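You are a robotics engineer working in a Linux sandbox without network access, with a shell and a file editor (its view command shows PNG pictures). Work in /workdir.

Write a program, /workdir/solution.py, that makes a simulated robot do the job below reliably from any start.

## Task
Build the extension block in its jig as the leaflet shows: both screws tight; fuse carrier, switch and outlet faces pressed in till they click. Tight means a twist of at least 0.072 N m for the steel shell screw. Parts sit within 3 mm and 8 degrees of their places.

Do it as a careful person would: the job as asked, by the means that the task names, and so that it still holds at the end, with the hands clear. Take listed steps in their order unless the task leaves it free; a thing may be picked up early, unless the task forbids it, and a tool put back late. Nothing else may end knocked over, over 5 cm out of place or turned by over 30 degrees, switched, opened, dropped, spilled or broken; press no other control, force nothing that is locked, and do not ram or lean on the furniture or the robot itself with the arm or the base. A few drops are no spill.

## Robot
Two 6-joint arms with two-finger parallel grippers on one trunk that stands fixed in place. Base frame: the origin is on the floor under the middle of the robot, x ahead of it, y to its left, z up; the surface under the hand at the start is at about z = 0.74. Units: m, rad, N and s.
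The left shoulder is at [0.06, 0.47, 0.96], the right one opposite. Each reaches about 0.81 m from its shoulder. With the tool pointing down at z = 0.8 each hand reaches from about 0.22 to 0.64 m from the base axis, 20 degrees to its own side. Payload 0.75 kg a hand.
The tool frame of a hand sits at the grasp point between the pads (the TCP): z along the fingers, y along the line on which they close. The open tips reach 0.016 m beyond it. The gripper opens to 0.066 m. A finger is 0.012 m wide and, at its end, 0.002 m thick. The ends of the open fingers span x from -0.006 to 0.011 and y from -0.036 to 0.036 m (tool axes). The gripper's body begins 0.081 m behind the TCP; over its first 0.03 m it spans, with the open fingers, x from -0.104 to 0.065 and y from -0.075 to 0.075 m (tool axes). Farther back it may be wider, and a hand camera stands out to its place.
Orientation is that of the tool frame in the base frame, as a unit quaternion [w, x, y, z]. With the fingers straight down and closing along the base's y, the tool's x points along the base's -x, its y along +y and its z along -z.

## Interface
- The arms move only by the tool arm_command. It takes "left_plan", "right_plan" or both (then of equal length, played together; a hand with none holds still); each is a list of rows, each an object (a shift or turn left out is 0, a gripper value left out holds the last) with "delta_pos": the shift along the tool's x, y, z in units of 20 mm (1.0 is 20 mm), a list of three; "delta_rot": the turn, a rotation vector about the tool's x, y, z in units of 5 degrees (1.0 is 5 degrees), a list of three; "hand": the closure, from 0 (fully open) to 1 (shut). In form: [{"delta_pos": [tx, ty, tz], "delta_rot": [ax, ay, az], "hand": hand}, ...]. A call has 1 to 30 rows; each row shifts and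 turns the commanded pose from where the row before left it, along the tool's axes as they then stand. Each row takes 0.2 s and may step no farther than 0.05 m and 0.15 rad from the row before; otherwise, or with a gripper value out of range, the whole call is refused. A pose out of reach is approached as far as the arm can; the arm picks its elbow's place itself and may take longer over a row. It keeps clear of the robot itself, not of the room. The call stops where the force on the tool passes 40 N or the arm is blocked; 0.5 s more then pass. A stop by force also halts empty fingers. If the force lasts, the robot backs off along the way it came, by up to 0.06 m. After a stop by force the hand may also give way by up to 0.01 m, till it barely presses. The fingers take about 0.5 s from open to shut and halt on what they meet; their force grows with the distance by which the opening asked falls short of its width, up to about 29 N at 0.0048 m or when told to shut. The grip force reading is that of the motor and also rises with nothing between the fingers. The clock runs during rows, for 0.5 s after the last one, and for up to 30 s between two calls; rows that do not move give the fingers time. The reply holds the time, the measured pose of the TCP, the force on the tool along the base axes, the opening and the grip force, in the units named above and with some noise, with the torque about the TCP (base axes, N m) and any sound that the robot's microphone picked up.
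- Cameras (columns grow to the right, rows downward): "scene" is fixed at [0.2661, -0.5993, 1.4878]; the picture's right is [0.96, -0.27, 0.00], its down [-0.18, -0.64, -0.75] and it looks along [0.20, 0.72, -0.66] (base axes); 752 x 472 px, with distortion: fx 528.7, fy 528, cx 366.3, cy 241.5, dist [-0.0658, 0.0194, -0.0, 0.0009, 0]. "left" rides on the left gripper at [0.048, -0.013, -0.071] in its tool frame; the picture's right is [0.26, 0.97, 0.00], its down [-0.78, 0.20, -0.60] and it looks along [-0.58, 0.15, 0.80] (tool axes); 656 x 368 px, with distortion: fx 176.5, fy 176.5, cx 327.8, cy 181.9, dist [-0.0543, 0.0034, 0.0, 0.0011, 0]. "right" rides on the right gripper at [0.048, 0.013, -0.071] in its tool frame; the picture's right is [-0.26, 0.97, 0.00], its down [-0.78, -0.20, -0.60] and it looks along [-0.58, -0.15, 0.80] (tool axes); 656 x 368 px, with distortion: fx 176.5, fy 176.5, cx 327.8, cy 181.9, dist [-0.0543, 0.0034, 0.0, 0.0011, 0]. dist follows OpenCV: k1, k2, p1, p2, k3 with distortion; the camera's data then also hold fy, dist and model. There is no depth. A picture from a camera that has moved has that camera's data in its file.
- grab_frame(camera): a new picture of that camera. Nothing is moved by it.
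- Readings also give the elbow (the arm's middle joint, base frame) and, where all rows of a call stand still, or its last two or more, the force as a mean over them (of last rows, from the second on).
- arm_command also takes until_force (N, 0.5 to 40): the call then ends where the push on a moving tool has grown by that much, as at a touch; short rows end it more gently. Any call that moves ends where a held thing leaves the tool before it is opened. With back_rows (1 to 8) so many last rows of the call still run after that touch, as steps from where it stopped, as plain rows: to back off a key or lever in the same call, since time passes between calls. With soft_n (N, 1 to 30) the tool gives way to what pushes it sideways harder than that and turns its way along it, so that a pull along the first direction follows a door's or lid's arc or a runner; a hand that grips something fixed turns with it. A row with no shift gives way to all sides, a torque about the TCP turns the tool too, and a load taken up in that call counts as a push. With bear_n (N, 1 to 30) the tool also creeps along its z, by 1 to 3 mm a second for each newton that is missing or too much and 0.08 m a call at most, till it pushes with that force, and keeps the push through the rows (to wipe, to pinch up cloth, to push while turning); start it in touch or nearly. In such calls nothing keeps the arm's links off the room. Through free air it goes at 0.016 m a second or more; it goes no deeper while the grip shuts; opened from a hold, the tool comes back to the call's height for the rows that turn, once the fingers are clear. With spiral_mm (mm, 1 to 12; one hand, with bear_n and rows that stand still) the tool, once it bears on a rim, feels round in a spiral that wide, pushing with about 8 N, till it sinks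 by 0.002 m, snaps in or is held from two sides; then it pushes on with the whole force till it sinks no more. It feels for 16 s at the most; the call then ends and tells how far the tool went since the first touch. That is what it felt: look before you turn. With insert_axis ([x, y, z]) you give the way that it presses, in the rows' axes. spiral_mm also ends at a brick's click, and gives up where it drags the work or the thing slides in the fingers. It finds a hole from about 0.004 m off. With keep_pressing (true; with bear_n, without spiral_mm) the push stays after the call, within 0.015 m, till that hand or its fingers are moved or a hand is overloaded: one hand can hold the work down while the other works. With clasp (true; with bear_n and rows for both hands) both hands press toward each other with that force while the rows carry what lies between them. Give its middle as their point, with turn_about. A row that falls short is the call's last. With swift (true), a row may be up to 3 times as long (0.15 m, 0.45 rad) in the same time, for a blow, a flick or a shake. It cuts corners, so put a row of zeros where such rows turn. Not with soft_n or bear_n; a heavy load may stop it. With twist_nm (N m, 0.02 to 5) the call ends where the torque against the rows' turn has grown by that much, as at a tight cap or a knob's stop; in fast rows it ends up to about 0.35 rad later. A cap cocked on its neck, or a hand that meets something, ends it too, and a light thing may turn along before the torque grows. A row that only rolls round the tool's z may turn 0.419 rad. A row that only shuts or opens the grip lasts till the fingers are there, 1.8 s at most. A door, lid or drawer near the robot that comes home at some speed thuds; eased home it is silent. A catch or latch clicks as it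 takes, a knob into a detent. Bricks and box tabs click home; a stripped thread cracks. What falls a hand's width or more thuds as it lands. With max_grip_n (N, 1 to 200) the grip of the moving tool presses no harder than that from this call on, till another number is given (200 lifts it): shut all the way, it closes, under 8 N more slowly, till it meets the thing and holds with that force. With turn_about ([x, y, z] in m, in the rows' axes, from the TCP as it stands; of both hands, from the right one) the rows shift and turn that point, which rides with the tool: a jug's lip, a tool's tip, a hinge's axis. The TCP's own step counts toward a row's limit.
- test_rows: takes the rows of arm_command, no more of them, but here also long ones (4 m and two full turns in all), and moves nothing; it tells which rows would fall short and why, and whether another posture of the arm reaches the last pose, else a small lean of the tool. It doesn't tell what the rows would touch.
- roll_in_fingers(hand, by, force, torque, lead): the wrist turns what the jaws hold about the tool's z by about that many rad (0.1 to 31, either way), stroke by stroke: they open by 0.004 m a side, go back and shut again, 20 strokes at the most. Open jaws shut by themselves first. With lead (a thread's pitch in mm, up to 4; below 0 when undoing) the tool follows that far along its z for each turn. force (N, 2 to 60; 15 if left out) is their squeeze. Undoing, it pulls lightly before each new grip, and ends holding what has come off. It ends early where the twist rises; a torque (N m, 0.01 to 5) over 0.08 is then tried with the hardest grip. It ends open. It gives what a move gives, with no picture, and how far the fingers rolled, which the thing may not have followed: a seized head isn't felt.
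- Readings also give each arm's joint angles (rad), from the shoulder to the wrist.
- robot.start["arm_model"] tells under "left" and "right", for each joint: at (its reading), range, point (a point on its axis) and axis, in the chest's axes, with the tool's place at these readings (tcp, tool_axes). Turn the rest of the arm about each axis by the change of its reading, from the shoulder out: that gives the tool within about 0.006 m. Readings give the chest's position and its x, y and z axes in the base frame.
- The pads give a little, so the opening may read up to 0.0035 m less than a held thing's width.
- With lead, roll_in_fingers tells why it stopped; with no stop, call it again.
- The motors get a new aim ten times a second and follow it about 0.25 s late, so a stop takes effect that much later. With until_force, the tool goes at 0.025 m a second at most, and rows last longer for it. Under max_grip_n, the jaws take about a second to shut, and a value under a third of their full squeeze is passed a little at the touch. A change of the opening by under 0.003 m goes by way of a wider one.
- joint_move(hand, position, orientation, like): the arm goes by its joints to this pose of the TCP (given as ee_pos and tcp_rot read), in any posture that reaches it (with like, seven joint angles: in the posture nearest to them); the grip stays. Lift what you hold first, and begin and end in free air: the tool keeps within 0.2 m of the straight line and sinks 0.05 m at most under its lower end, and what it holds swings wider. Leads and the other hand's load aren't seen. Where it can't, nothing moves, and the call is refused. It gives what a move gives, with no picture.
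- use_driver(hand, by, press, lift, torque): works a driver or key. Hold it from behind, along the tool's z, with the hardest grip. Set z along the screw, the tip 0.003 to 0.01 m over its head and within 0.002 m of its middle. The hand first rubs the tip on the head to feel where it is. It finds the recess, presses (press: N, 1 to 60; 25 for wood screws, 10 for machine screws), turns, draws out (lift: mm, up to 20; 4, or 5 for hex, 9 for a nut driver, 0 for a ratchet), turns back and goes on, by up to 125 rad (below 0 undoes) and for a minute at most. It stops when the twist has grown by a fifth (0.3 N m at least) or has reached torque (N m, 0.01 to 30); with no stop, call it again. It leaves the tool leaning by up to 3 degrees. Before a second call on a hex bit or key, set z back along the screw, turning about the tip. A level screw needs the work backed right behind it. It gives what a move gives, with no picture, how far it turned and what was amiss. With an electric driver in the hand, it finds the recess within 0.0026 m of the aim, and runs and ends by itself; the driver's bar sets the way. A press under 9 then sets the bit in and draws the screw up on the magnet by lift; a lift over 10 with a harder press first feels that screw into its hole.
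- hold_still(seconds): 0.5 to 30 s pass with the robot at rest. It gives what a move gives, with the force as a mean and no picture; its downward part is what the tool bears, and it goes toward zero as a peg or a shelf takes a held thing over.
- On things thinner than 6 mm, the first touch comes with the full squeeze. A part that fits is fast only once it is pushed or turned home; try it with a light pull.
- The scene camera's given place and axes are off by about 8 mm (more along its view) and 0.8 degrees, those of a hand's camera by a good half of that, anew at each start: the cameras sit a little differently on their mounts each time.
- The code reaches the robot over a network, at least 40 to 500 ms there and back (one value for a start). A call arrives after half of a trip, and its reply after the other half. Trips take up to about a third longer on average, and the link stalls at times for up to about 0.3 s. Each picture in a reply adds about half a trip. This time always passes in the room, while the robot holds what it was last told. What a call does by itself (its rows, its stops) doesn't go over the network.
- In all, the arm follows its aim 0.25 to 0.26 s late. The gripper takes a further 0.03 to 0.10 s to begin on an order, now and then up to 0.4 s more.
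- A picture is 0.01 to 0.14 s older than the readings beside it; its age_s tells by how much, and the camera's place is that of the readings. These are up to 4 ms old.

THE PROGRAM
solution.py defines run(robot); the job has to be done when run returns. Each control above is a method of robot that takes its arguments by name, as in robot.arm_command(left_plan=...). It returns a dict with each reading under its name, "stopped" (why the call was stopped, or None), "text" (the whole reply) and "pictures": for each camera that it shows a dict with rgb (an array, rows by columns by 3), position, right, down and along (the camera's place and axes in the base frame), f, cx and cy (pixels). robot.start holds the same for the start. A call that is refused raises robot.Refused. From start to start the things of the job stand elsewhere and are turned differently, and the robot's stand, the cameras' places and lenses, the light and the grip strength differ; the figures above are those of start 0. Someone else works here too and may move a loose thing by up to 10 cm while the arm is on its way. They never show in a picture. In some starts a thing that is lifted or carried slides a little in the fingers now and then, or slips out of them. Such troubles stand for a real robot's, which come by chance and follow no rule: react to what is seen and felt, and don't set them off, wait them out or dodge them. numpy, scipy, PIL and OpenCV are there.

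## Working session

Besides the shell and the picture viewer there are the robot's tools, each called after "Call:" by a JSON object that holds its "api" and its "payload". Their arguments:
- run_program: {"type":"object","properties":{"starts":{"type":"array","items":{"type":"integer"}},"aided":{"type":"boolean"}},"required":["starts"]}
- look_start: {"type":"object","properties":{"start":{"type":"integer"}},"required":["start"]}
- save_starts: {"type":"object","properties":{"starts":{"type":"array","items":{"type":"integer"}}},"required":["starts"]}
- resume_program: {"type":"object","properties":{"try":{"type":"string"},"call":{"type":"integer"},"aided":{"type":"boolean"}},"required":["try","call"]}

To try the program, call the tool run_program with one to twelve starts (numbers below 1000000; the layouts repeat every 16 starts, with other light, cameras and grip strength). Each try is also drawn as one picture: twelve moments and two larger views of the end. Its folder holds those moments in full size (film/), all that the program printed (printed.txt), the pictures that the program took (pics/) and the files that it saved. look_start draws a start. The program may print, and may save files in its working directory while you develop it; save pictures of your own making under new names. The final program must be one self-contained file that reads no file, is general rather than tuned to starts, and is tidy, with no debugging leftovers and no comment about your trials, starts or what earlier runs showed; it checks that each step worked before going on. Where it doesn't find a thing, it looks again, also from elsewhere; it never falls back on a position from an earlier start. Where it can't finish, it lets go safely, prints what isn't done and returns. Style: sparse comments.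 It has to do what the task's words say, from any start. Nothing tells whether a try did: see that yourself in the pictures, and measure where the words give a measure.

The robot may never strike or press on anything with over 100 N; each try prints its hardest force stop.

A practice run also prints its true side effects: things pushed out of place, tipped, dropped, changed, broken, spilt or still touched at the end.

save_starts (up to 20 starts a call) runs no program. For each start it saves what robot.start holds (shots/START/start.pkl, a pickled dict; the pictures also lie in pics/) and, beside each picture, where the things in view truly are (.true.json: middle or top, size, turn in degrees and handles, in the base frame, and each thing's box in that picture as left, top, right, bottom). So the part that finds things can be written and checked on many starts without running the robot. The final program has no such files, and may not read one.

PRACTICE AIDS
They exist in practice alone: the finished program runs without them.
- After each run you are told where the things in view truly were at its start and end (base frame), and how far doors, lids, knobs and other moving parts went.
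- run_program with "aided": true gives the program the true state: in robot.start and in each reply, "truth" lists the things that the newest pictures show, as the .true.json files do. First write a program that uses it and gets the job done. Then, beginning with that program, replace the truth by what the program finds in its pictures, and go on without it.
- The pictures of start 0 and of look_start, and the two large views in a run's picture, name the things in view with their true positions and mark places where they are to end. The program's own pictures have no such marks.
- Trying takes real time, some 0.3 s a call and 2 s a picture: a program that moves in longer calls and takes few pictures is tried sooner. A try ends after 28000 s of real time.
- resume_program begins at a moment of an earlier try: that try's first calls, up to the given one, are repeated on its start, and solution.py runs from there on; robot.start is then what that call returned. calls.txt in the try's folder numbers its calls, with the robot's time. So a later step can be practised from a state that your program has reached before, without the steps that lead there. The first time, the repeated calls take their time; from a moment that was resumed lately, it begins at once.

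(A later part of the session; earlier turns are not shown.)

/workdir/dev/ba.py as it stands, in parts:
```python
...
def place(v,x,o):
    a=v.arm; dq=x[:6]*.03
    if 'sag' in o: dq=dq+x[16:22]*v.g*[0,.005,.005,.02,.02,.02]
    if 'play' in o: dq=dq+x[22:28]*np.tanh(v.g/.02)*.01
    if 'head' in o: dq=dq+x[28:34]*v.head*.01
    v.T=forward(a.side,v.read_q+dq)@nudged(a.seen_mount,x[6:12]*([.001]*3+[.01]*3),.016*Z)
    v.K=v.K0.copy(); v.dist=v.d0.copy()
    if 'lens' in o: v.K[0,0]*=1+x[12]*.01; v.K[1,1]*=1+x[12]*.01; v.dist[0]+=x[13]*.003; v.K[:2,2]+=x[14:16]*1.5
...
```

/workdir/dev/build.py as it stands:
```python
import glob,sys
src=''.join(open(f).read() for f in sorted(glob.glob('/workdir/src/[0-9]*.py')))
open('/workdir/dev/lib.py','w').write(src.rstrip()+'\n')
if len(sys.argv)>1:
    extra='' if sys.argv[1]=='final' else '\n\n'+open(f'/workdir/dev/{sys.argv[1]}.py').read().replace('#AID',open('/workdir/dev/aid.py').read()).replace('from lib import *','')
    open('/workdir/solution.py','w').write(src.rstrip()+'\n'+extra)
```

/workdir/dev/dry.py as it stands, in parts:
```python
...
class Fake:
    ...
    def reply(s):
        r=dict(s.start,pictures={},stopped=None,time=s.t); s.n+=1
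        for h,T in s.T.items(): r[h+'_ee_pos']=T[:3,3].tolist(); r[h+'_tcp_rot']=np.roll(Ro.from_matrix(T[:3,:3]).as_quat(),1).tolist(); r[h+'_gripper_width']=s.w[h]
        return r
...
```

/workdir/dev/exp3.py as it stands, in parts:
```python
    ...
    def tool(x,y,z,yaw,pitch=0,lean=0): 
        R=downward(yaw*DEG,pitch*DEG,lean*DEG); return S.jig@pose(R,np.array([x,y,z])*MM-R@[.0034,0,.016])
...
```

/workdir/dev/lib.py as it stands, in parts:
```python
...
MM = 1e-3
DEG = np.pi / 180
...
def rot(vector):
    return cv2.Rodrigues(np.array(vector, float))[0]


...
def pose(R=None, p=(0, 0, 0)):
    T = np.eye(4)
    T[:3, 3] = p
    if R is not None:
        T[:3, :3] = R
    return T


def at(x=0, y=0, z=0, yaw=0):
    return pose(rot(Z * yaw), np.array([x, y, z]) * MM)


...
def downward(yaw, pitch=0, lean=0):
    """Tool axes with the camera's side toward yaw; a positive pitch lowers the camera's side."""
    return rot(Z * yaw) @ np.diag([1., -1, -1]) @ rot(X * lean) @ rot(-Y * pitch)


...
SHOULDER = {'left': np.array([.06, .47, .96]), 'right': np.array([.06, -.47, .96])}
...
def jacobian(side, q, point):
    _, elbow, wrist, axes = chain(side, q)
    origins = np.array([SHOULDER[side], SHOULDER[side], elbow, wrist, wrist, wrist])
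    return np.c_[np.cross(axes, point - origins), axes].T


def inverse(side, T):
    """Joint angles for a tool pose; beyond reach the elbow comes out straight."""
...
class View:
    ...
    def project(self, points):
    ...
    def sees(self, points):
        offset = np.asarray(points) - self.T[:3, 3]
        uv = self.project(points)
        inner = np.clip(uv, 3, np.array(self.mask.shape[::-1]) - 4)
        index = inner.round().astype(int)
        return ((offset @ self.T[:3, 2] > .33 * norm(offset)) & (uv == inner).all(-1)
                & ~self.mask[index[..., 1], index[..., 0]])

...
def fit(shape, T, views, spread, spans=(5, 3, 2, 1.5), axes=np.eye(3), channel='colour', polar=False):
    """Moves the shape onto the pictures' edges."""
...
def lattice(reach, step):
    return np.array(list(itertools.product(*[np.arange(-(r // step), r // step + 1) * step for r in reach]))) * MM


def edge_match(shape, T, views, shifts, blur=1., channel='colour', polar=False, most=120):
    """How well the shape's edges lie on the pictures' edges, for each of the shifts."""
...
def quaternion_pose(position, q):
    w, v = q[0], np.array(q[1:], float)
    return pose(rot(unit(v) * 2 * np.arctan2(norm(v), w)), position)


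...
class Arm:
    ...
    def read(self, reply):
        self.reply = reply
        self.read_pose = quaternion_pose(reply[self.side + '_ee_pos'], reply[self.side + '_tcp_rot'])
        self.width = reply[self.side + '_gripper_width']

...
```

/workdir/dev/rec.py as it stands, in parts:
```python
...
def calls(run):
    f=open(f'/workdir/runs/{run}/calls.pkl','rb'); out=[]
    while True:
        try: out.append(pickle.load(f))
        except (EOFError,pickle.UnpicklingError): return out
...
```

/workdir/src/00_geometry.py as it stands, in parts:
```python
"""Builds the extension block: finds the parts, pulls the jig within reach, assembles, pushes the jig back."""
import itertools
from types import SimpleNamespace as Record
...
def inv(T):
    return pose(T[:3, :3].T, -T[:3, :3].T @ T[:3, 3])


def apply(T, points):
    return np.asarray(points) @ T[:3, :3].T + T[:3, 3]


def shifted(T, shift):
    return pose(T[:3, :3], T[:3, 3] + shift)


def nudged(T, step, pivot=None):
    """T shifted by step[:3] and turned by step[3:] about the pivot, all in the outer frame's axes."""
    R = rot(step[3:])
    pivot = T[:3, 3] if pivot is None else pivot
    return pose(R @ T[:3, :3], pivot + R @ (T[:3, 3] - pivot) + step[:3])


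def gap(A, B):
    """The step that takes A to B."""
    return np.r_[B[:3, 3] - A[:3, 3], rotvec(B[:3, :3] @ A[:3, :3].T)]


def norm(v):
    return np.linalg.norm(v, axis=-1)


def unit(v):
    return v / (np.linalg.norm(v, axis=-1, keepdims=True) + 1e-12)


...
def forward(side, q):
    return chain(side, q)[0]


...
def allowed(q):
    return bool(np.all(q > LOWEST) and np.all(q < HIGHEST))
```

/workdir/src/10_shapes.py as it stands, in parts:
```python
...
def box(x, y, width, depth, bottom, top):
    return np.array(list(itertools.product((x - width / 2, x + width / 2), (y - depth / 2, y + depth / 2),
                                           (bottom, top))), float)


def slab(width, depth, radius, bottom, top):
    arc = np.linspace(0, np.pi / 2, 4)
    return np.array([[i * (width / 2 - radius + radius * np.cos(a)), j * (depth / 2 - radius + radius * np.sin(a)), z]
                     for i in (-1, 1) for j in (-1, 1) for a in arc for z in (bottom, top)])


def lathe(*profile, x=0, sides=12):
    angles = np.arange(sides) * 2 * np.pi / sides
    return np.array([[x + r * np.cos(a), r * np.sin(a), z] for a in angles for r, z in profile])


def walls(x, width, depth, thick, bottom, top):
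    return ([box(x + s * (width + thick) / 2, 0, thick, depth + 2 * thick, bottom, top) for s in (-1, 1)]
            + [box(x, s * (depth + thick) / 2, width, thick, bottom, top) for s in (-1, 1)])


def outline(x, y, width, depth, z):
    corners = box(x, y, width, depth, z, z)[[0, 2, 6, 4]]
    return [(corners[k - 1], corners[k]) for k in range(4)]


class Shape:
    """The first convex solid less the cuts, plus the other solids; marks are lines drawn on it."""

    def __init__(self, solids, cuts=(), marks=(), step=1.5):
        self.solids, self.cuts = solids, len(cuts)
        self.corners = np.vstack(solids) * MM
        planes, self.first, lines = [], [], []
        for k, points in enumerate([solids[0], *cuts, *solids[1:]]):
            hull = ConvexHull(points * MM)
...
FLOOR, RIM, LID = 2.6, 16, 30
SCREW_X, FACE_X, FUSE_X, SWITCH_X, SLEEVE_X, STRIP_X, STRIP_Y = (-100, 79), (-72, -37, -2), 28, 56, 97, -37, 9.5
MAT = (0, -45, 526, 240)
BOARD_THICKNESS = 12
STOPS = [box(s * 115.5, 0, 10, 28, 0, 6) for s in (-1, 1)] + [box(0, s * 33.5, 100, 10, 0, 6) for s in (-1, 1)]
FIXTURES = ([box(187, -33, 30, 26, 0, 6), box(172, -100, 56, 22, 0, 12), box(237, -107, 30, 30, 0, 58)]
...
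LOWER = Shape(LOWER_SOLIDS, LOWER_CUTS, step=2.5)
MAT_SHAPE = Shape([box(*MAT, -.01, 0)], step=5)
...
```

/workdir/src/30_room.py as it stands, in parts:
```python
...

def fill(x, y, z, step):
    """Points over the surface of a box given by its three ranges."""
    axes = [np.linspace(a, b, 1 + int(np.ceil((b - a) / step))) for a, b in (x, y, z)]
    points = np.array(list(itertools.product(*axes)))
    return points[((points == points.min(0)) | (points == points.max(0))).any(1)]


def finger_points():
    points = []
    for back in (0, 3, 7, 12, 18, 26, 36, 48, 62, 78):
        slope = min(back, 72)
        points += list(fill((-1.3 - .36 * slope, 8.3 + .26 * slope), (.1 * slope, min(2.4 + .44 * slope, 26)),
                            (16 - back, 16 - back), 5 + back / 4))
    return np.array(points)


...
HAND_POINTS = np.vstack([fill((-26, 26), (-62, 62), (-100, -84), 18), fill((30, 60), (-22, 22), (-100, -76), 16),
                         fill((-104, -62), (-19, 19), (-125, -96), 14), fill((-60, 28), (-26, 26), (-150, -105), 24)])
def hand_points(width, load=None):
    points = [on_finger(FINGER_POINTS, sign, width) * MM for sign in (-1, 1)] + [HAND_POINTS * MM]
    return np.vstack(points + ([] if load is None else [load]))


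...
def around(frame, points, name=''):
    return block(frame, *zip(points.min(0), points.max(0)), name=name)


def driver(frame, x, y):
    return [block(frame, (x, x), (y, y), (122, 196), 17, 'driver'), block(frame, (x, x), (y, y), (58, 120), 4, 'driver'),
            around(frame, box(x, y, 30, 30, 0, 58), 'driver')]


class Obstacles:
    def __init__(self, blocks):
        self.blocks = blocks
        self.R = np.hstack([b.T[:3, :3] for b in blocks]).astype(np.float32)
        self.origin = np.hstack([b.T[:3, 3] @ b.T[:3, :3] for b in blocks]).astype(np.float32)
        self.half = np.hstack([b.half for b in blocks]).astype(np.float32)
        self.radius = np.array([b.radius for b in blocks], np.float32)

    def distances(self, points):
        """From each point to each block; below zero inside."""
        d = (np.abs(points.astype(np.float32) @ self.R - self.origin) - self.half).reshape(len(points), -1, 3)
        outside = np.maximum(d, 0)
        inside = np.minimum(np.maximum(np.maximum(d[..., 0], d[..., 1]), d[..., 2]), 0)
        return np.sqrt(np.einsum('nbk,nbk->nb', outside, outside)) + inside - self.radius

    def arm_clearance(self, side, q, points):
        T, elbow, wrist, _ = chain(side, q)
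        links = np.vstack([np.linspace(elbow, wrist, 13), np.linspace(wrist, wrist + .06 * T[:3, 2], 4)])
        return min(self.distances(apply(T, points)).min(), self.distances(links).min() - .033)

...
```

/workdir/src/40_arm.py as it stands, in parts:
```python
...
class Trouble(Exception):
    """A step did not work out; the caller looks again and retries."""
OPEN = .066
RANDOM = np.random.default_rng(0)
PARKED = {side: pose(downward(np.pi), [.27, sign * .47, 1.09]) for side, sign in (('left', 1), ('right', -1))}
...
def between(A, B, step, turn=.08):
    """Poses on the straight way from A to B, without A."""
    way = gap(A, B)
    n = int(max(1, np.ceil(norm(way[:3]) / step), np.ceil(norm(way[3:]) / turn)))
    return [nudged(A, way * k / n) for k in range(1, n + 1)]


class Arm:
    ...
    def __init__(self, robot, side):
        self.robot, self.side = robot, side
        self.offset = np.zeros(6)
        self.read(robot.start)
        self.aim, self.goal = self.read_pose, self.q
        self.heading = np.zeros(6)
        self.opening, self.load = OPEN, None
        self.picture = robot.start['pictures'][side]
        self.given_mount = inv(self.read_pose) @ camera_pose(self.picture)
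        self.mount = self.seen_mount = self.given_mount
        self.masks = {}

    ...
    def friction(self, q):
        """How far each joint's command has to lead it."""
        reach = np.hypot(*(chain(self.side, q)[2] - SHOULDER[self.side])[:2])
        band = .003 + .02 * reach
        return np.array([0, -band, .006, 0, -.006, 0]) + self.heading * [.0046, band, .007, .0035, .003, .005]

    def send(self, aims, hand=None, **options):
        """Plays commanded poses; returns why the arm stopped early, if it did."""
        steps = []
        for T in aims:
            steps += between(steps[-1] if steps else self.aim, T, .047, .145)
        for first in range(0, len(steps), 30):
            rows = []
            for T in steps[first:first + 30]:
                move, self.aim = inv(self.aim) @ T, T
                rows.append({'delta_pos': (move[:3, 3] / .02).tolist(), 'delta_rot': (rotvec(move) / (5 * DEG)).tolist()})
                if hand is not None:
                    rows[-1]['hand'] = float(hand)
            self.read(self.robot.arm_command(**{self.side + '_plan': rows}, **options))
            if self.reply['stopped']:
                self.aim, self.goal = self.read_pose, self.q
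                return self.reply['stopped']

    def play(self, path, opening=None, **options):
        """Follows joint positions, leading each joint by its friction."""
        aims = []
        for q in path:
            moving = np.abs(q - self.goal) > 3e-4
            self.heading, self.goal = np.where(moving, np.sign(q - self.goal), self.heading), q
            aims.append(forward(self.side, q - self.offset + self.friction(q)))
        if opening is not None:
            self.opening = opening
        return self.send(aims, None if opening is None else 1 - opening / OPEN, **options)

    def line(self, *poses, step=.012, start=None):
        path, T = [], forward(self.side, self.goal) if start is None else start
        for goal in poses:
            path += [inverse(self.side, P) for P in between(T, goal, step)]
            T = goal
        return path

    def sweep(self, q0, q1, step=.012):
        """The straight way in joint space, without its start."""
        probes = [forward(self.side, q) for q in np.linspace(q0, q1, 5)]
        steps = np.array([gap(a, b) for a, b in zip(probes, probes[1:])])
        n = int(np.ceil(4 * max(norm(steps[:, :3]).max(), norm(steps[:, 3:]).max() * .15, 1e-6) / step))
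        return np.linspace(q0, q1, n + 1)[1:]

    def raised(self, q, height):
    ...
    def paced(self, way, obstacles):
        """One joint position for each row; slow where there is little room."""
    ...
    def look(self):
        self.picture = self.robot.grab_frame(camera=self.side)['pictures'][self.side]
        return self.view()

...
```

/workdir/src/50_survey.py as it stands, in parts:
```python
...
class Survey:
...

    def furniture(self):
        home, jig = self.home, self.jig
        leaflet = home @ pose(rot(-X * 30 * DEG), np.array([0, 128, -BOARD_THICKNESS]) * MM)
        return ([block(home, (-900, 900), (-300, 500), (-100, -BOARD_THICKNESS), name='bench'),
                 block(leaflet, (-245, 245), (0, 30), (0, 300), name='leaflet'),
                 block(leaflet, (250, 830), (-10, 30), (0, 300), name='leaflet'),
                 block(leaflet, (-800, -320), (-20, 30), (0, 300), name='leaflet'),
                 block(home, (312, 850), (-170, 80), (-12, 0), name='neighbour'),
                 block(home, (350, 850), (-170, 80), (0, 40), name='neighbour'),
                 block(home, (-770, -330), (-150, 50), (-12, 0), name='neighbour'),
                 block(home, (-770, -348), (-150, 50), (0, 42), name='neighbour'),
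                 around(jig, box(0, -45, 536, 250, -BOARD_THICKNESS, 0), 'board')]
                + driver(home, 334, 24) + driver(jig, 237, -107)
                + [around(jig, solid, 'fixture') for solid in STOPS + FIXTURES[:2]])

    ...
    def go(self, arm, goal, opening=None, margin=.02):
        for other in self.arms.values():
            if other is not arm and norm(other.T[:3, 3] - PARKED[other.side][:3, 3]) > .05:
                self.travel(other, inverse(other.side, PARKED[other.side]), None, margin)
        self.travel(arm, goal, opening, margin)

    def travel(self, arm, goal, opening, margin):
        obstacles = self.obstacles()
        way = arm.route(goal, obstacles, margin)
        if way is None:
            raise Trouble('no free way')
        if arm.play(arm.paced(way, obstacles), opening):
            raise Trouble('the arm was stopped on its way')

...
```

```bash
cd /workdir/dev; cat k3.py k5.py | cut -c1-260; ls ../runs/004_start9 ../runs/005_start2 ../runs/003_start0 ../runs/002_start1; wc -l ../runs/00[2-5]*/calls.txt
```

```text
from fitlib import *
def tau(h,q):
    T,J,e,w=fk(h,q,True); Jw=J[3:]; pts=[SH[h],SH[h],e,w,w,w]
    ms=[(.5*(SH[h]+e),.8,2),(.5*(e+w),.7,3),(w+.02*T[:3,2],.4,5),(T[:3,3]-.11*T[:3,2]-.03*T[:3,0],.6,6)]
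    return np.array([sum(np.cross(c-pts[j],[0,0,-9.81*m])@Jw[:,j] for c,m,n in ms if j<n) for j in range(6)])
XS={'left':[],'right':[]}
for run,h in [('005_start13','left'),('005_start14','left'),('005_start2','left'),('006_start2','left'),('006_start9','right'),('004_start9','left'),('004_start14','right')]:
    L=pickle.load(open(f'/workdir/runs/{run}/log.pkl','rb')); R=[]; pq=None
    for k,m,r in L:
        if k=='pic' and m['c']==h: XS[h].append(inv(pose_of(h,m['last']))@cam_T(r['pictures'][h]))
        if k!='move' or m['h']!=h: continue
        if r['stopped']: break
        q=q_of(h,r); qc=ik(h,m['cmd'][h])
        if qc is not None and pq is not None and q[2]>.6 and np.abs(qc-q).max()<.08: R.append(np.r_[qc-q,q-pq,tau(h,q)])
        pq=q
    R=np.array(R); print(run,h)
    for j in range(6):
        o=''
        for s in(1,-1):
            A=R[R[:,6+j]*s>.06]
            if len(A)>3:
                c=np.polyfit(A[:,12+j],A[:,j]*1e3,1) if j in(1,2,3,4) else [0,np.mean(A[:,j])*1e3]
                o+='  dir%+d n=%2d mean %5.1f sd %.1f | slope %5.1f tau %.2f res %.1f'%(s,len(A),A[:,j].mean()*1e3,A[:,j].std()*1e3,c[0],A[:,12+j].mean(),(A[:,j]*1e3-np.polyval(c,A[:,12+j])).std())
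        print('  ',j,o)
    X=np.array(XS[h][-20:]); print('   X',np.median(X[:,:3,3],0)*1e3,X[:,:3,3].std(0)*1e3,np.median([lg(x[:3,:3]) for x in X],0),np.std([lg(x[:3,:3]) for x in X],0))
from fitlib import *
from scipy.optimize import least_squares
def tau(h,q):
    T,J,e,w=fk(h,q,True); Jw=J[3:]; pts=[SH[h],SH[h],e,w,w,w]
    ms=[(.5*(SH[h]+e),.8,2),(.5*(e+w),.7,3),(w+.02*T[:3,2],.4,5),(T[:3,3]-.11*T[:3,2]-.03*T[:3,0],.6,6)]
    return np.array([sum(np.cross(c-pts[j],[0,0,-9.81*m])@Jw[:,j] for c,m,n in ms if j<n) for j in range(6)])
R=[]
for run,h in [('005_start13','left'),('005_start14','left'),('005_start2','left'),('006_start2','left'),('006_start9','left'),('006_start0','left')]:
    L=pickle.load(open(f'/workdir/runs/{run}/log.pkl','rb')); pq=None
    for k,m,r in L:
        if k!='move' or m['h']!=h: continue
        if r['stopped']: break
        q=q_of(h,r); qc=ik(h,m['cmd'][h])
        if qc is not None and pq is not None and q[2]>.7 and np.abs(qc-q).max()<.08 and np.abs(q-pq).max()>.05: R.append((qc-q,np.sign(q-pq),np.abs(q-pq)>.02,tau(h,q),fk(h,q,True)[1],q,len(m['Ts'])))
        pq=q
E,S,W,TA,J,Q,N=[np.array(x) for x in zip(*R)]; print(len(E))
def pred(x,mode):
    Wt=np.diag([1,1,1]+[np.exp(x[0])]*3); A=np.transpose(J,(0,2,1))@Wt@J
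    if mode=='rest': b=np.linalg.solve(A,((Q-x[2:8])*x[1]*1e-4)[...,None])[...,0]
    elif mode=='none': b=0
    return b+S*(x[8:14]+x[14:20]*np.abs(TA))*1e-3+TA*x[20:26]*1e-3
for mode in('none','rest'):
    x0=np.r_[-3,1,0,0,1,0,1.5,0,np.zeros(18)]
    r=least_squares(lambda x:np.r_[((E-pred(x,mode))*1e3)[W],(x-x0)*np.r_[.01,.01,[.1]*6,[.01]*6,[.3]*6,[.03]*6]],x0,loss='soft_l1',f_scale=3); x=r.x
    d=(E-pred(x,mode))*1e3; print(mode,'sd',[round(d[W[:,j],j].std(),1) for j in range(6)],'mad',[round(np.median(np.abs(d[W[:,j],j]))*1.48,1) for j in range(6)]); print(x[:2],x[2:8],'\n half',x[8:14],'\n load',x[14:20],'\n sag',x[20:26])
../runs/002_start1:
pics

../runs/003_start0:
calls.txt
film
film.png
pics
printed.txt
solution.py

../runs/004_start9:
calls.txt
film
film.png
log.pkl
pics
printed.txt
solution.py

../runs/005_start2:
calls.txt
film
film.png
log.pkl
pics
printed.txt
solution.py
   21 ../runs/003_start0/calls.txt
   92 ../runs/004_start14/calls.txt
   92 ../runs/004_start9/calls.txt
  127 ../runs/005_start13/calls.txt
  127 ../runs/005_start14/calls.txt
  127 ../runs/005_start2/calls.txt
  586 total
```

```bash
cd /workdir/dev; cat > k7.py <<'E'
from dbg import *
from rec import *
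for run in ('009_start5','009_start3','009_start1','009_start10'):
  L=calls(run)
  for h in SHOULDER:
    aim=quaternion_pose(L[0][2][h+'_ee_pos'],L[0][2][h+'_tcp_rot']); D=[];Tq=[]
    for name,kw,r in L:
        if name=='joint_move': break
        if name!='arm_command' or h+'_plan' not in kw: continue
        for row in kw[h+'_plan']: aim=aim@pose(rot(np.array(row['delta_rot'])*5*DEG),np.array(row['delta_pos'])*.02)
        T=quaternion_pose(r[h+'_ee_pos'],r[h+'_tcp_rot'])
        if r['stopped']: aim=T; continue
        q=inverse(h,T); D.append(inverse(h,aim)-q); Tq.append(jacobian(h,q,T[:3,3]).T@np.r_[r[h+'_ft_force'],r[h+'_torque']])
    D=np.array(D)*1e3;Tq=np.array(Tq); k=abs(D).max(1)<250; D=D[k];Tq=Tq[k]
    print(run,h,len(D),*[f'| kp {-np.polyfit(D[:,j],Tq[:,j],1)[0]*1e3:.0f} r{np.corrcoef(D[:,j],Tq[:,j])[0,1]:.2f} [{D[:,j].min():.0f},{D[:,j].max():.0f}]' for j in range(6)])
E
python3 k7.py; python3 - <<'E'
import sys; sys.path.insert(0,'/workdir/dev')
from rec import *
L=calls('009_start5'); print(L[-3][2]['text'])
E
```

```text
009_start5 left 27 | kp 69 r-0.95 [-54,7] | kp -1 r0.01 [-33,3] | kp 190 r-0.77 [-3,43] | kp 70 r-0.82 [-14,16] | kp 228 r-0.62 [-21,9] | kp 13 r-0.85 [-9,14]
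009_start5 right 31 | kp 64 r-0.89 [-9,47] | kp -39 r0.13 [-25,12] | kp 192 r-0.83 [-15,41] | kp 32 r-0.64 [-29,-0] | kp 193 r-0.68 [-19,16] | kp 12 r-0.58 [-5,34]
009_start3 left 10 | kp 42 r-0.45 [-12,7] | kp 20 r-0.21 [-25,6] | kp -14 r0.07 [-12,32] | kp 12 r-0.59 [2,21] | kp 115 r-0.52 [-24,5] | kp 8 r-0.72 [-17,5]
009_start3 right 28 | kp 54 r-0.72 [-9,16] | kp 28 r-0.10 [-25,10] | kp 237 r-0.85 [-12,40] | kp 8 r-0.27 [-16,5] | kp 229 r-0.77 [-13,16] | kp 21 r-0.79 [-20,18]
009_start1 left 45 | kp 53 r-0.49 [-13,5] | kp 135 r-0.71 [-33,32] | kp 166 r-0.68 [-32,31] | kp 1 r-0.02 [-8,17] | kp 108 r-0.60 [-38,21] | kp 8 r-0.62 [-19,14]
009_start1 right 10 | kp 24 r-0.37 [-25,9] | kp 11 r-0.08 [-28,3] | kp 153 r-0.68 [-21,17] | kp 5 r-0.14 [8,29] | kp 33 r-0.13 [-11,6] | kp 6 r-0.66 [-24,9]
009_start10 left 26 | kp 74 r-0.95 [-41,20] | kp 121 r-0.36 [-31,7] | kp 240 r-0.92 [-11,46] | kp 30 r-0.58 [-9,21] | kp 232 r-0.82 [-16,16] | kp 15 r-0.51 [-16,5]
009_start10 right 28 | kp -5 r0.06 [-10,23] | kp 75 r-0.72 [-26,23] | kp 96 r-0.39 [-22,15] | kp 14 r-0.50 [-29,17] | kp 122 r-0.44 [-12,17] | kp 2 r-0.34 [-24,27]
time: 171.2
left_ee_pos: [0.5641, 0.2411, 0.766]
left_tcp_rot: [0.02, 0.978, 0.2, 0.062]
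left_ft_force: [-7.4, 2.8, 1.5]
left_torque: [0.02, -0.07, 0.03]
left_gripper_width: 0.0
left_grip_force: 25.0
left_joint angles: [0.442, 0.862, 0.0, 1.216, -0.052, 0.937, -2.269]
left_elbow: [0.301, 0.3543, 1.1077]
right_ee_pos: [0.2618, -0.4672, 1.0871]
right_tcp_rot: [0.001, -0.002, 0.999, 0.032]
right_ft_force: [1.8, -1.0, 0.1]
right_torque: [0.03, 0.04, 0.05]
right_gripper_width: 0.0448
right_grip_force: 0.0
right_joint angles: [-0.047, -0.515, 0.0, 1.965, 0.063, 1.693, -0.044]
right_elbow: [-0.0368, -0.466, 1.2486]
left joints allow a turn about the tool's z of: [0.698, -5.236]
chest position: [-0.0001, 0.0001, 0.9601]
chest axes: [[1.0, 0.0, 0.0], [0.0, 1.0, 0.0], [0.0, 0.0, 1.0]]
```

```bash
cd /workdir/src; sed -i 's/FACE_X, FUSE_X, SWITCH_X, SLEEVE_X, STRIP_X, STRIP_Y = (-100, 79), (-72, -37, -2)/FACE_X, FUSE_X, SWITCH_X, SLEEVE_X, STRIP_X, STRIP_Y = (-100, 79), (-71, -37, -3)/' 10_shapes.py
cat > 15_parts.py <<'E'
def along_x(points, z):
    return points[:, [2, 1, 0]] + [0, 0, z]


def ring(y, radius, z):
    points = lathe((radius, z), sides=10) + [0, y, 0]
    return list(zip(points, np.roll(points, 1, 0)))


class Kind:
    """A sort of part. Its frame has the origin under its middle and the jig's axes when it is in place.

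    holds: (point, closing axis, width); the first is the one to assemble with.
    bites: how far the fingertips may reach past that point; depth: how far the part sinks into its seat.
    """

    def __init__(self, name, shape, seats, depth, holds, bites, twins=2):
        self.name, self.shape, self.seats, self.depth = name, shape, seats, depth * MM
        self.low, self.high = shape.corners.min(0), shape.corners.max(0)
        self.middle = (self.low + self.high) / 2
        self.skin = fill(*zip(self.low, self.high), .012)
        self.twins = [at(yaw=2 * np.pi * k / twins) for k in range(twins)]
        self.grips = []
        for (point, axis, width), angle, flip, bite in itertools.product(holds, np.arange(-180, 180, 7.5) * DEG,
                                                                         (0, np.pi), bites):
            R = rot(axis * angle) @ downward(flip + np.pi / 2 * axis[0])
            self.grips.append(Record(T=pose(R, (point + R @ [-3.4, 0, bite - 16]) * MM), width=width * MM,
                                     shallow=bites[0] - bite, main=axis is holds[0][1]))


STRIP = Kind('contact strip', Shape([box(0, 0, 96, 2.1, 0, 12.6)] + [box(x, 0, 8, 4, 11.6, 18.6) for x in (-34, 0, 34)]),
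             [at(STRIP_X, y, FLOOR) for y in (STRIP_Y, -STRIP_Y)], 6.4, [((0, 0, 14), Y, 4)], (6, 3, 0))
SWITCH = Kind('switch', Shape([box(0, 0, 19.6, 25.6, .2, 27.6), box(0, 0, 14.8, 20.3, 27.6, 31.5)]),
              [at(SWITCH_X, 0, FLOOR)], 7, [((0, 0, 19), Y, 26), ((0, 0, 19), X, 20)], (5, 2, -1))
FUSE = Kind('fuse carrier', Shape([box(0, 0, 11.7, 27.6, .2, 29.8)], marks=outline(0, 0, 2.4, 16.5, 29.8)),
            [at(FUSE_X, 0, FLOOR)], 7, [((0, 0, 20), Y, 28), ((0, 0, 20), X, 12)], (5, 2, -1))
SLEEVE = Kind('cord sleeve', Shape([box(0, 0, 13.8, 17.5, .2, 19.6), along_x(lathe((6.7, 7), (4.1, 24.1)), 11.7)]),
              [at(SLEEVE_X, 0, FLOOR)], 4.4, [((0, 0, 13), Y, 18), ((8.5, 0, 11.7), X, 31)], (4, 1, -2), twins=1)
UPPER = Kind('upper shell',
             Shape([slab(220, 56, 6, 0, 13.8)],
                   [slab(214, 50, 3, 0, 11.4)] + [box(x, 0, 26, 34, 11, 14) for x in FACE_X]
                   + [box(FUSE_X, 0, 13.4, 29.4, 11, 14), box(SWITCH_X, 0, 21.4, 27.6, 11, 14)]
                   + [lathe((2.5, 11), (2.5, 14), x=x) for x in SCREW_X], step=2),
             [at(0, 0, RIM)], 5.2, [((x, 0, 8), Y, 56) for x in (3, -22, 28)], (4, 1), twins=1)
SCREW = Kind('screw', Shape([lathe((4.5, 16.2), (4.5, 19.4)), lathe((2.1, 0), (2.1, 16.2))], step=1),
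             [at(x, 0, LID - 16) for x in SCREW_X], 16, [((0, 0, 18), Y, 9)], (3, 1), twins=12)
FACE = Kind('outlet face', Shape([slab(31, 38.8, 3, 6.8, 11.8), box(0, 0, 25, 33, 0, 6.8)],
                                 marks=ring(9.5, 2.4, 11.8) + ring(-9.5, 2.4, 11.8)),
            [at(x, 0, LID - 7) for x in FACE_X], 7, [((0, 0, 9.5), Y, 39), ((0, 0, 9.5), X, 31)], (4, 1.5))


E
python3 - <<'E'
import re
p='/workdir/src/30_room.py'; s=open(p).read()
f=s[s.index('def fill('):s.index('def finger_points')]
open(p,'w').write(s.replace(f,''))
p='/workdir/src/10_shapes.py'; s=open(p).read()
open(p,'w').write(s.replace('class Shape:',f+'class Shape:'))
E
cd ../dev; sed -i "s/NAMES={.*/NAMES={'grey cord sleeve':SLEEVE,'upper block shell':UPPER,'brass contact strip':STRIP,'blue fuse carrier':FUSE,'black mains switch':SWITCH,'steel shell screw':SCREW,'pink outlet face':FACE}/" aid.py; python3 build.py; time python3 -c "import lib"; ls ../pics ../v | head -40
```

```text
../pics:

../v:
a.png
b.png
face.png
fuse.png
s0.png
s1.png
s2.png
s3.png
screw.png
sleeve.png
strip.png
switch.png
upper.png
real	0m3.240s
user	0m2.017s
sys	0m0.396s
```

```bash
cd /workdir/src; python3 - <<'E'
p='40_arm.py'; s=open(p).read()
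a=s.index('    def play('); b=s.index('    def line(')
s=s[:a]+'''    def play(self, path, opening=None, force=(0, 0, 0), **options):
        """Follows joint positions, leading each joint by its friction and by the force to be exerted."""
        aims = []
        for q, push in zip(path, np.broadcast_to(force, (len(path), 3))):
            self.slack = np.clip(self.slack + (q - self.goal) / 5e-4, -1, 1)
            self.heading, self.goal = np.where(np.abs(self.slack) == 1, self.slack, self.heading), q
            lead = jacobian(self.side, q, forward(self.side, q)[:3, 3])[:3].T @ push / STIFFNESS
            aims.append(forward(self.side, q - self.offset + self.friction(q) + self.lag + lead))
        if opening is not None:
            self.opening = opening
        return self.send(aims, None if opening is None else 1 - opening / OPEN, **options)

    def move(self, *poses, step=.012, **options):
        return self.play(self.line(*poses, step=step), **options)

    def stay(self, rows, **options):
        return self.play([self.goal] * rows, **options)

    def trim(self):
        """Learns from how far the free arm has missed its goal, and goes on from where it is."""
        self.lag = np.clip(self.lag + (self.goal - self.q) * [0, .8, .6, .6, .6, .6], -.02, .02)
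        self.goal = self.q

'''+s[b:]
s=s.replace("        self.heading = np.zeros(6)\n","        self.heading = self.slack = self.lag = np.zeros(6)\n")
s=s.replace("RANDOM = np","STIFFNESS = np.array([65, 200, 200, 40, 200, 13])\nRANDOM = np")
s=s.replace("""        steps = []
        for T in aims:""","""        steps, self.heard = [], ''
        for T in aims:""").replace("""            if self.reply['stopped']:
""","""            self.heard += self.reply['text']
            if self.reply['stopped']:
""")
open(p,'w').write(s)
p='50_survey.py'; s=open(p).read()
s=s.replace("""        if arm.play(arm.paced(way, obstacles), opening):""","""        arm.lag = np.zeros(6)
        if arm.play(arm.paced(way, obstacles), opening):""")
s=s.replace("""    def furniture(self):
        home, jig = self.home, self.jig""","""    def furniture(self, sunk=0):
        home, jig = self.home, self.jig""").replace("(-100, -BOARD_THICKNESS), name='bench')","(-100, -BOARD_THICKNESS - sunk), name='bench')").replace("box(0, -45, 536, 250, -BOARD_THICKNESS, 0), 'board')","box(*BOARD, -20, -sunk), 'board')")
open(p,'w').write(s)
p='10_shapes.py'; s=open(p).read()
s=s.replace("MAT = (0, -45, 526, 240)","MAT, BOARD = (0, -45, 526, 240), (0, -45, 536, 250)")
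open(p,'w').write(s)
E
cat > 60_handling.py <<'E'
# ---------------------------------------------------------------- picking up and setting down

SHELL_BLOCKS = (walls(0, 214, 50, 3, 0, RIM) + [box(0, 0, 214, 50, 0, 7)] + [box(x, 0, 10, 10, 0, 27) for x in SCREW_X]
                + [box(a * 94, b * 23.3, 8, 2.4, 0, 20) for a in (-1, 1) for b in (-1, 1)])


class Part:
    def __init__(self, kind, T):
        self.kind, self.T, self.seat, self.held = kind, T, None, False

    @property
    def centre(self):
        return apply(self.T, self.kind.middle)

    def block(self):
        return around(self.T, self.kind.shape.corners / MM, 'part')


def masked(view, solids):
    """The view with the given convex solids blanked out."""
    mask = view.mask.astype(np.uint8)
    for points in solids:
        if view.sees(points).any():
            hull = cv2.convexHull(view.project(points).round().astype(np.int32))
            cv2.fillConvexPoly(mask, hull, 1)
            cv2.polylines(mask, [hull], True, 1, 4)
    view = copy.copy(view)
    view.mask = mask > 0
    return view


def solids_of(parts):
    return [apply(part.T, solid * MM) for part in parts for solid in part.kind.shape.solids]


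def search(kind, starts, views, shifts, spread, axes=np.eye(3), tries=3, blur=1.2):
    """The best fit from the starting poses, each tried at all the shifts."""
    rough = []
    for T in starts:
        match = edge_match(kind.shape, T, views, shifts, blur)
        rough.append((match.max(), shifted(T, shifts[match.argmax()])))
    rough.sort(key=lambda entry: -entry[0])
    return max((fit(kind.shape, T, views, spread, (3, 2, 1.5), axes) for _, T in rough[:tries]), key=lambda r: r.score)


def inside_board(points):
    """How far each point (jig frame) lies within the board's outline."""
    return (np.array(BOARD[2:]) / 2 * MM - np.abs(points[..., :2] - np.array(BOARD[:2]) * MM)).min(-1)


class Handling(Survey):
    def __init__(self, robot):
        super().__init__(robot)
        self.parts = []

    def obstacles(self, without=None, sunk=0):
        if not self.parts:
            return super().obstacles()
        return Obstacles(self.furniture(sunk) + [around(self.jig, solid, 'shell') for solid in SHELL_BLOCKS]
                         + [part.block() for part in self.parts if part is not without and not part.held])

    def ease(self, arm, T, width, obstacles, gaps=(.012, .007)):
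        """The cost of having the fingers around a thing at this tool pose, and the opening for it."""
        if T[2, 2] > -.5:
            return None
        q = inverse(arm.side, T)
        if q[2] < .62 or not allowed(q) or abs(q[5]) > 2.8 or q[4] < .4:
            return None
        cost = 3 * max(.8 - q[2], 0) + 4 * (1 + T[2, 2]) + 2 * max(abs(q[5]) - 2.5, 0)
        near = obstacles.near(T[:3, 3], .3)
        shut = near.arm_clearance(arm.side, q, hand_points(width))
        if shut < .001:
            return None
        best = None
        for k, opening in enumerate(np.minimum(width + np.array(gaps), OPEN)):
            points = hand_points(opening)
            room = min(shut, near.distances(apply(T, points)).min())
            if room > .001:
                body = near.distances(apply(T, HAND_POINTS * MM)).min()
                above = near.distances(apply(shifted(T, .015 * Z), points)).min()
                extra = (.4 * k + (max(.005 - min(room, above), 0) / .0025) ** 2 + (max(.015 - body, 0) / .008) ** 2)
                if best is None or cost + extra < best.cost:
                    best = Record(cost=cost + extra, opening=opening)
        return best

    def pick_options(self, part, T=None, main=False):
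        T, obstacles = part.T if T is None else T, self.obstacles(part, 3)
        found = []
        for twin in part.kind.twins[:max(1, len(part.kind.twins) // 2)]:
            for grip in part.kind.grips:
                if main and not (grip.main and grip.T[2, 2] < -.6):
                    continue
                for arm in self.arms.values():
                    easy = self.ease(arm, T @ twin @ grip.T, grip.width, obstacles)
                    if easy:
                        found.append(Record(arm=arm, G=twin @ grip.T, width=grip.width, opening=easy.opening,
                                            cost=easy.cost + .12 * grip.shallow))
        return sorted(found, key=lambda option: option.cost)

    def put_cost(self, option, T, obstacles):
        easy = self.ease(option.arm, T @ option.G, option.width, obstacles, (.007,))
        return easy.cost if easy else np.inf

    def plan_seating(self, part, seat, T=None):
        """The best grip that serves both where the part lies and at its seat."""
        obstacles, best = self.obstacles(part), None
        for option in self.pick_options(part, T, True):
            if best and option.cost > best.cost:
                break
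            for twin in part.kind.twins:
                cost = option.cost + 2 * self.put_cost(option, self.jig @ seat @ twin, obstacles)
                if cost < (best.cost if best else np.inf):
                    best = Record(**{**vars(option), 'cost': cost, 'goal': seat @ twin})
        return best

    def rests(self, part, R, keep_off):
        """Free places where the part can lie turned by R (jig frame), with their costs."""
        kind, obstacles = part.kind, self.obstacles(part, 20)
        skin = (kind.skin - kind.middle) @ R.T
        found = []
        for x, y in itertools.product(range(-460, 461, 20), range(-270, -49, 20)):
            spot = np.array([x, y, 0]) * MM
            on_board = inside_board(spot) > .03 and inside_board(spot + skin).min() > -.01
            bench = apply(inv(self.home) @ self.jig, spot + skin)
            if not on_board and (inside_board(spot + skin).max() > -.015 or bench[:, 1].min() < BENCH_FRONT):
                continue
            spot[2] = -skin[:, 2].min() - (0 if on_board else BOARD_THICKNESS * MM)
            points = apply(self.jig, spot + skin)
            if not on_board and keep_off(points):
                continue
            room = obstacles.near(points.mean(0), .15).distances(points).min()
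            if room > .008:
                cost = (max(.02 - room, 0) / .01) ** 2 + .6 * (not on_board) + 2 * norm(spot[:2] - [0, -.11])
                found.append((cost, pose(R, spot - R @ kind.middle)))
        return sorted(found, key=lambda entry: entry[0])

    def plan_rest(self, part, keep_off=lambda points: False, seat=None):
        """A grip and a free place to set the part down at, upright or a quarter turn nearer to that."""
        options, obstacles, plans = self.pick_options(part)[:60], self.obstacles(part, 3), []
        tips = [np.eye(3)] if part.T[2, 2] > -.5 else [rot(axis * s * np.pi / 2) for axis in (X, Y) for s in (1, -1)]
        for tip, yaw in itertools.product(tips, np.arange(0, 360, 30) * DEG):
            best = Record(cost=np.inf)
            for cost, T in self.rests(part, rot(Z * yaw) @ tip, keep_off)[:40:2]:
                for option in options:
                    if cost + option.cost > best.cost - .3:
                        break
                    total = cost + option.cost + self.put_cost(option, self.jig @ T, obstacles)
                    if total < best.cost:
                        best = Record(**{**vars(option), 'cost': total, 'goal': T})
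            if best.cost < np.inf:
                best.cost += .3 * abs(np.sin(yaw))
                plans.append(best)
        plans.sort(key=lambda plan: plan.cost)
        if seat is not None and len(tips) == 1:
            for plan in plans[:6]:
                after = self.plan_seating(part, seat, self.jig @ plan.goal)
                plan.cost += after.cost if after else 20
            plans = sorted(plans[:6], key=lambda plan: plan.cost)
        return plans[0] if plans else None

    def lower(self, arm, T, **options):
        """Comes down on a tool pose from above, correcting on the way."""
        arm.move(shifted(T, .014 * Z), step=.009, **options)
        arm.trim()
        arm.move(shifted(T, .006 * Z), step=.003)
        arm.trim()
        return arm.move(T, step=.002)

    def rise(self, arm, height):
        arm.goal = arm.q
        T = arm.T
        return arm.play(arm.line(shifted(T, .012 * Z), step=.004)
                        + list(arm.sweep(inverse(arm.side, shifted(T, .012 * Z)), arm.raised(arm.q, T[2, 3] + height))))

    def look_at(self, arm, T, opening):
        """A picture from a little behind a grip's tool pose."""
        q = arm.raised(inverse(arm.side, T @ at(z=-30)), T[2, 3] + .04)
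        self.go(arm, q, max(opening, .04), .015)
        return arm.look()

    def refit(self, part, view):
        others = [other for other in self.parts if other is not part and norm(other.centre - part.centre) < .15]
        flat = np.abs(part.T[2, :3]).max() > .995
        spread = (3, 3, .5, .5, .5, 5) if flat else (2, 2, 1.5, 4, 4, 4)
        starts = [nudged(part.T, np.r_[0, 0, 0, 0, 0, turn * DEG], part.centre) for turn in (0, -8, 8)]
        found = search(part.kind, starts, [view], lattice((6, 6, 0), 1), spread)
        note('refit', part.kind.name, found.score, (gap(part.T, found.T) * 1e3).round(1))  #D
        picture(view, [(part.kind.shape, found.T)], 'refit')  #D
        part.T = found.T

    def see_held(self, part, arm, view, G):
        """How the part sits in the fingers."""
        T = view.tool @ inv(G)
        axes, pivot = view.tool[:3, :3], apply(view.tool, [.0034, 0, .01])
        starts = [nudged(T, np.r_[0, 0, 0, axes[:, 1] * turn * DEG], pivot) for turn in (0, -6, 6)]
        found = search(part.kind, starts, [view], lattice((4, 1, 3), .7) @ axes.T, (2, 1, 1, .7, 2, 1), axes)
        note('held', part.kind.name, found.score, (gap(inv(G), inv(view.tool) @ found.T) * 1e3).round(1))  #D
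        part.T = found.T
        return inv(found.T) @ view.tool

    def pick(self, part, planner):
        plan = planner()
        for _ in range(3):
            if plan is None:
                raise Trouble(f'no way to grip the {part.kind.name}')
            arm, T = plan.arm, part.T @ plan.G
            self.refit(part, self.look_at(arm, T, plan.opening))
            plan = planner()
            if plan and plan.arm is arm:
                break
        T = part.T @ plan.G
        note('pick', part.kind.name, arm.side, 'cost', plan.cost, 'tilt', np.arccos(-T[2, 2]) / DEG, 'q', inverse(arm.side, T))  #D
        if norm(inverse(arm.side, T) - arm.goal) > .5:
            self.look_at(arm, T, plan.opening)
        self.lower(arm, T, opening=plan.opening)
        note('  at', (gap(T, arm.T) * 1e3).round(1))  #D
        arm.stay(5, opening=0)
        G = inv(part.T) @ arm.T
        G = G @ at(y=inv(G)[1] @ np.r_[part.kind.middle, 1] / MM)
        part.held, arm.load, arm.opening = True, apply(inv(G), part.kind.skin), plan.width
        note('  width', arm.width * 1e3, (gap(T, arm.T) * 1e3).round(1))  #D
        self.rise(arm, .03)
        view = arm.look()
        plan.G = self.see_held(part, arm, view, G)
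        picture(view, [(part.kind.shape, part.T)], 'held')  #D
        return plan

    def let_go(self, part, arm, G):
        part.T, part.held, arm.load = arm.T @ inv(G), False, None
        arm.goal = arm.q
        arm.stay(4, opening=min(arm.opening + .008, OPEN))
        self.rise(arm, .04)

    def set_down(self, part, plan):
        arm, T = plan.arm, self.jig @ plan.goal
        self.go(arm, arm.raised(inverse(arm.side, T @ plan.G), (T @ plan.G)[2, 3] + .03), margin=.012)
        self.lower(arm, shifted(T @ plan.G, -.001 * Z))
        note('set down', part.kind.name, plan.goal[:3, 3] * 1e3, (gap(T @ plan.G, arm.T) * 1e3).round(1))  #D
        self.let_go(part, arm, plan.G)
        part.T = shifted(T, gap(T, part.T)[:3] * [1, 1, 0])


E
cat > 70_board.py <<'E'
# ---------------------------------------------------------------- sliding the board

WORKING_JIG = at(460, 20, 752, -90 * DEG)
HANDLES = {'right': [((187, -33), 28)], 'left': [((-245, 0), 16), ((-245, 40), 16), ((-165, 0), 16)]}


class Board(Handling):
    def working_pose(self):
        """Where both screws can be reached from straight above; the neighbours limit the shift sideways."""
        x, y, z = self.home[:3, 3]
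        y += np.clip(.02 - y, -.022, .035)
        while max(min(norm((np.array([x, y - s * MM, 0]) - shoulder)[:2]) for shoulder in SHOULDER.values())
                  for s in SCREW_X) > .58:
            x -= .002
        return pose(self.home[:3, :3], [x, y, z])

    def in_the_way(self, points, goal):
        return any(inside_board(apply(inv(T), points)).max() > -.008 for T in [self.jig] + between(self.jig, goal, .02))

    def rides(self, part):
        local = inv(self.jig) @ part.T
        return (apply(local, part.kind.shape.corners)[:, 2].min() > -.003
                and inside_board(apply(local, part.kind.middle)) > (.025 if part.kind is UPPER else .006))

    def take_handle(self, arm, goal):
        obstacles = Obstacles([b for b in self.obstacles(sunk=3).blocks if b.name != 'fixture'])
        options = []
        for (point, width), yaw, pitch in itertools.product(HANDLES[arm.side], (0, np.pi), np.arange(-40, 41, 5) * DEG):
            R = downward(yaw, pitch)
            G = pose(R, (np.r_[point, 1 + 4.6 * abs(np.sin(pitch))] - R @ [3.4, 0, 16]) * MM)
            here, there = (self.ease(arm, jig @ G, width * MM, around_it) for jig, around_it in
                           ((self.jig, obstacles), (goal, Obstacles(driver(self.home, 334, 24)))))
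            if here and there:
                options.append((here.cost + there.cost, here.opening, width * MM, G))
        if not options:
            raise Trouble('no way to take hold of the board')
        cost, opening, width, G = min(options, key=lambda option: option[0])
        T = self.jig @ G
        self.travel(arm, arm.raised(inverse(arm.side, T), T[2, 3] + .04), opening, .015)
        self.lower(arm, T)
        arm.stay(5, opening=0)
        arm.opening = width
        note('handle', arm.side, cost, G[:3, 3] * 1e3, arm.width * 1e3, (gap(T, arm.T) * 1e3).round(1))  #D

    def slide(self, goal):
        """Both hands take the board by its fixtures and slide it."""
        arms, start = list(self.arms.values()), self.jig
        riders = [part for part in self.parts if self.rides(part)]
        for arm in arms:
            self.travel(arm, inverse(arm.side, PARKED[arm.side]), None, .02)
        for arm in arms:
            self.take_handle(arm, goal)
        holds = [inv(start) @ arm.T for arm in arms]
        forces = np.tile(unit(gap(start, goal)[:3]) * 4, (2, 1))
        for k, jig in enumerate(between(start, goal, .008) + [goal] * 6):
            misses = [gap(arm.T, jig @ hold)[:3] * [1, 1, 0] for arm, hold in zip(arms, holds)]
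            if jig is goal and norm(misses).max() < .002:
                break
            for arm, hold, force in zip(arms, holds, forces):
                arm.move(jig @ hold, step=.003, force=force - 1.5 * Z)
            for arm, hold, force in zip(arms, holds, forces):
                force += gap(arm.T, jig @ hold)[:3] * [150, 150, 0]
                force *= min(1, 14 / norm(force))
            note(' slide', *[(gap(arm.T, jig @ hold)[:3] * 1e3).round(1) for arm, hold in zip(arms, holds)], forces.round(1).tolist(), [a.reply[a.side + '_ft_force'] for a in arms], [a.reply['stopped'] for a in arms])  #D
        for arm in arms:
            arm.goal = arm.q
            arm.stay(2)
        for arm in arms:
            arm.stay(3, opening=arm.opening + .01)
            self.rise(arm, .04)
        self.jig = goal
        self.find_jig()
        for part in riders:
            part.T = self.jig @ inv(start) @ part.T

    def find_jig(self):
        views = []
        for arm in self.arms.values():
            sign = np.sign(SHOULDER[arm.side][1])
            T = self.jig @ pose(downward(np.pi / 2 + sign * np.pi / 2 * 0, 0), np.array([-sign * 100, -70, 150]) * MM)
            self.go(arm, arm.raised(inverse(arm.side, T), 0), OPEN)
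            views.append(arm.look())
        T = fit(MAT_SHAPE, self.jig, views, (10, 10, .3, .1, .1, 3), (16, 10, 6, 3), channel='green', polar=True).T
        found = fit(LOWER, T, views, (2, 2, .3, .05, .05, 1), (4, 3, 2, 1.5), polar=True)
        note('jig', found.score, (gap(self.jig, found.T) * 1e3).round(1))  #D
        self.jig = nudged(self.jig, gap(self.jig, found.T) * [1, 1, 0, 0, 0, 1])

    def bring_near(self):
        goal = self.working_pose()
        for part in sorted(self.parts, key=lambda part: part.kind is UPPER):
            if not self.rides(part) and self.in_the_way(apply(part.T, part.kind.skin), goal):
                planner = lambda: self.plan_rest(part, lambda points: self.in_the_way(points, goal))
                self.set_down(part, self.pick(part, planner))
        self.slide(goal)


E
python3 - <<'E'
p='/workdir/src/30_room.py'; s=open(p).read()
s=s.replace('''    def distances(self, points):''','''    def near(self, point, reach):
        key = tuple((point / .04).round())
        if key not in self.nearby:
            close = self.distances(np.array([key]) * .04)[0] < reach
            self.nearby[key] = Obstacles([b for b, keep in zip(self.blocks, close) if keep or b.name != 'part'])
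        return self.nearby[key]

    def distances(self, points):''').replace("        self.blocks = blocks\n","        self.blocks, self.nearby = blocks, {}\n")
open(p,'w').write(s)
p='/workdir/src/00_geometry.py'; s=open(p).read(); open(p,'w').write(s.replace('import itertools','import copy\nimport itertools'))
p='/workdir/src/10_shapes.py'; s=open(p).read(); open(p,'w').write(s.replace('BOARD_THICKNESS = 12','BOARD_THICKNESS = 12\nBENCH_FRONT = -.28'))
E
```

```text
(no output)
```

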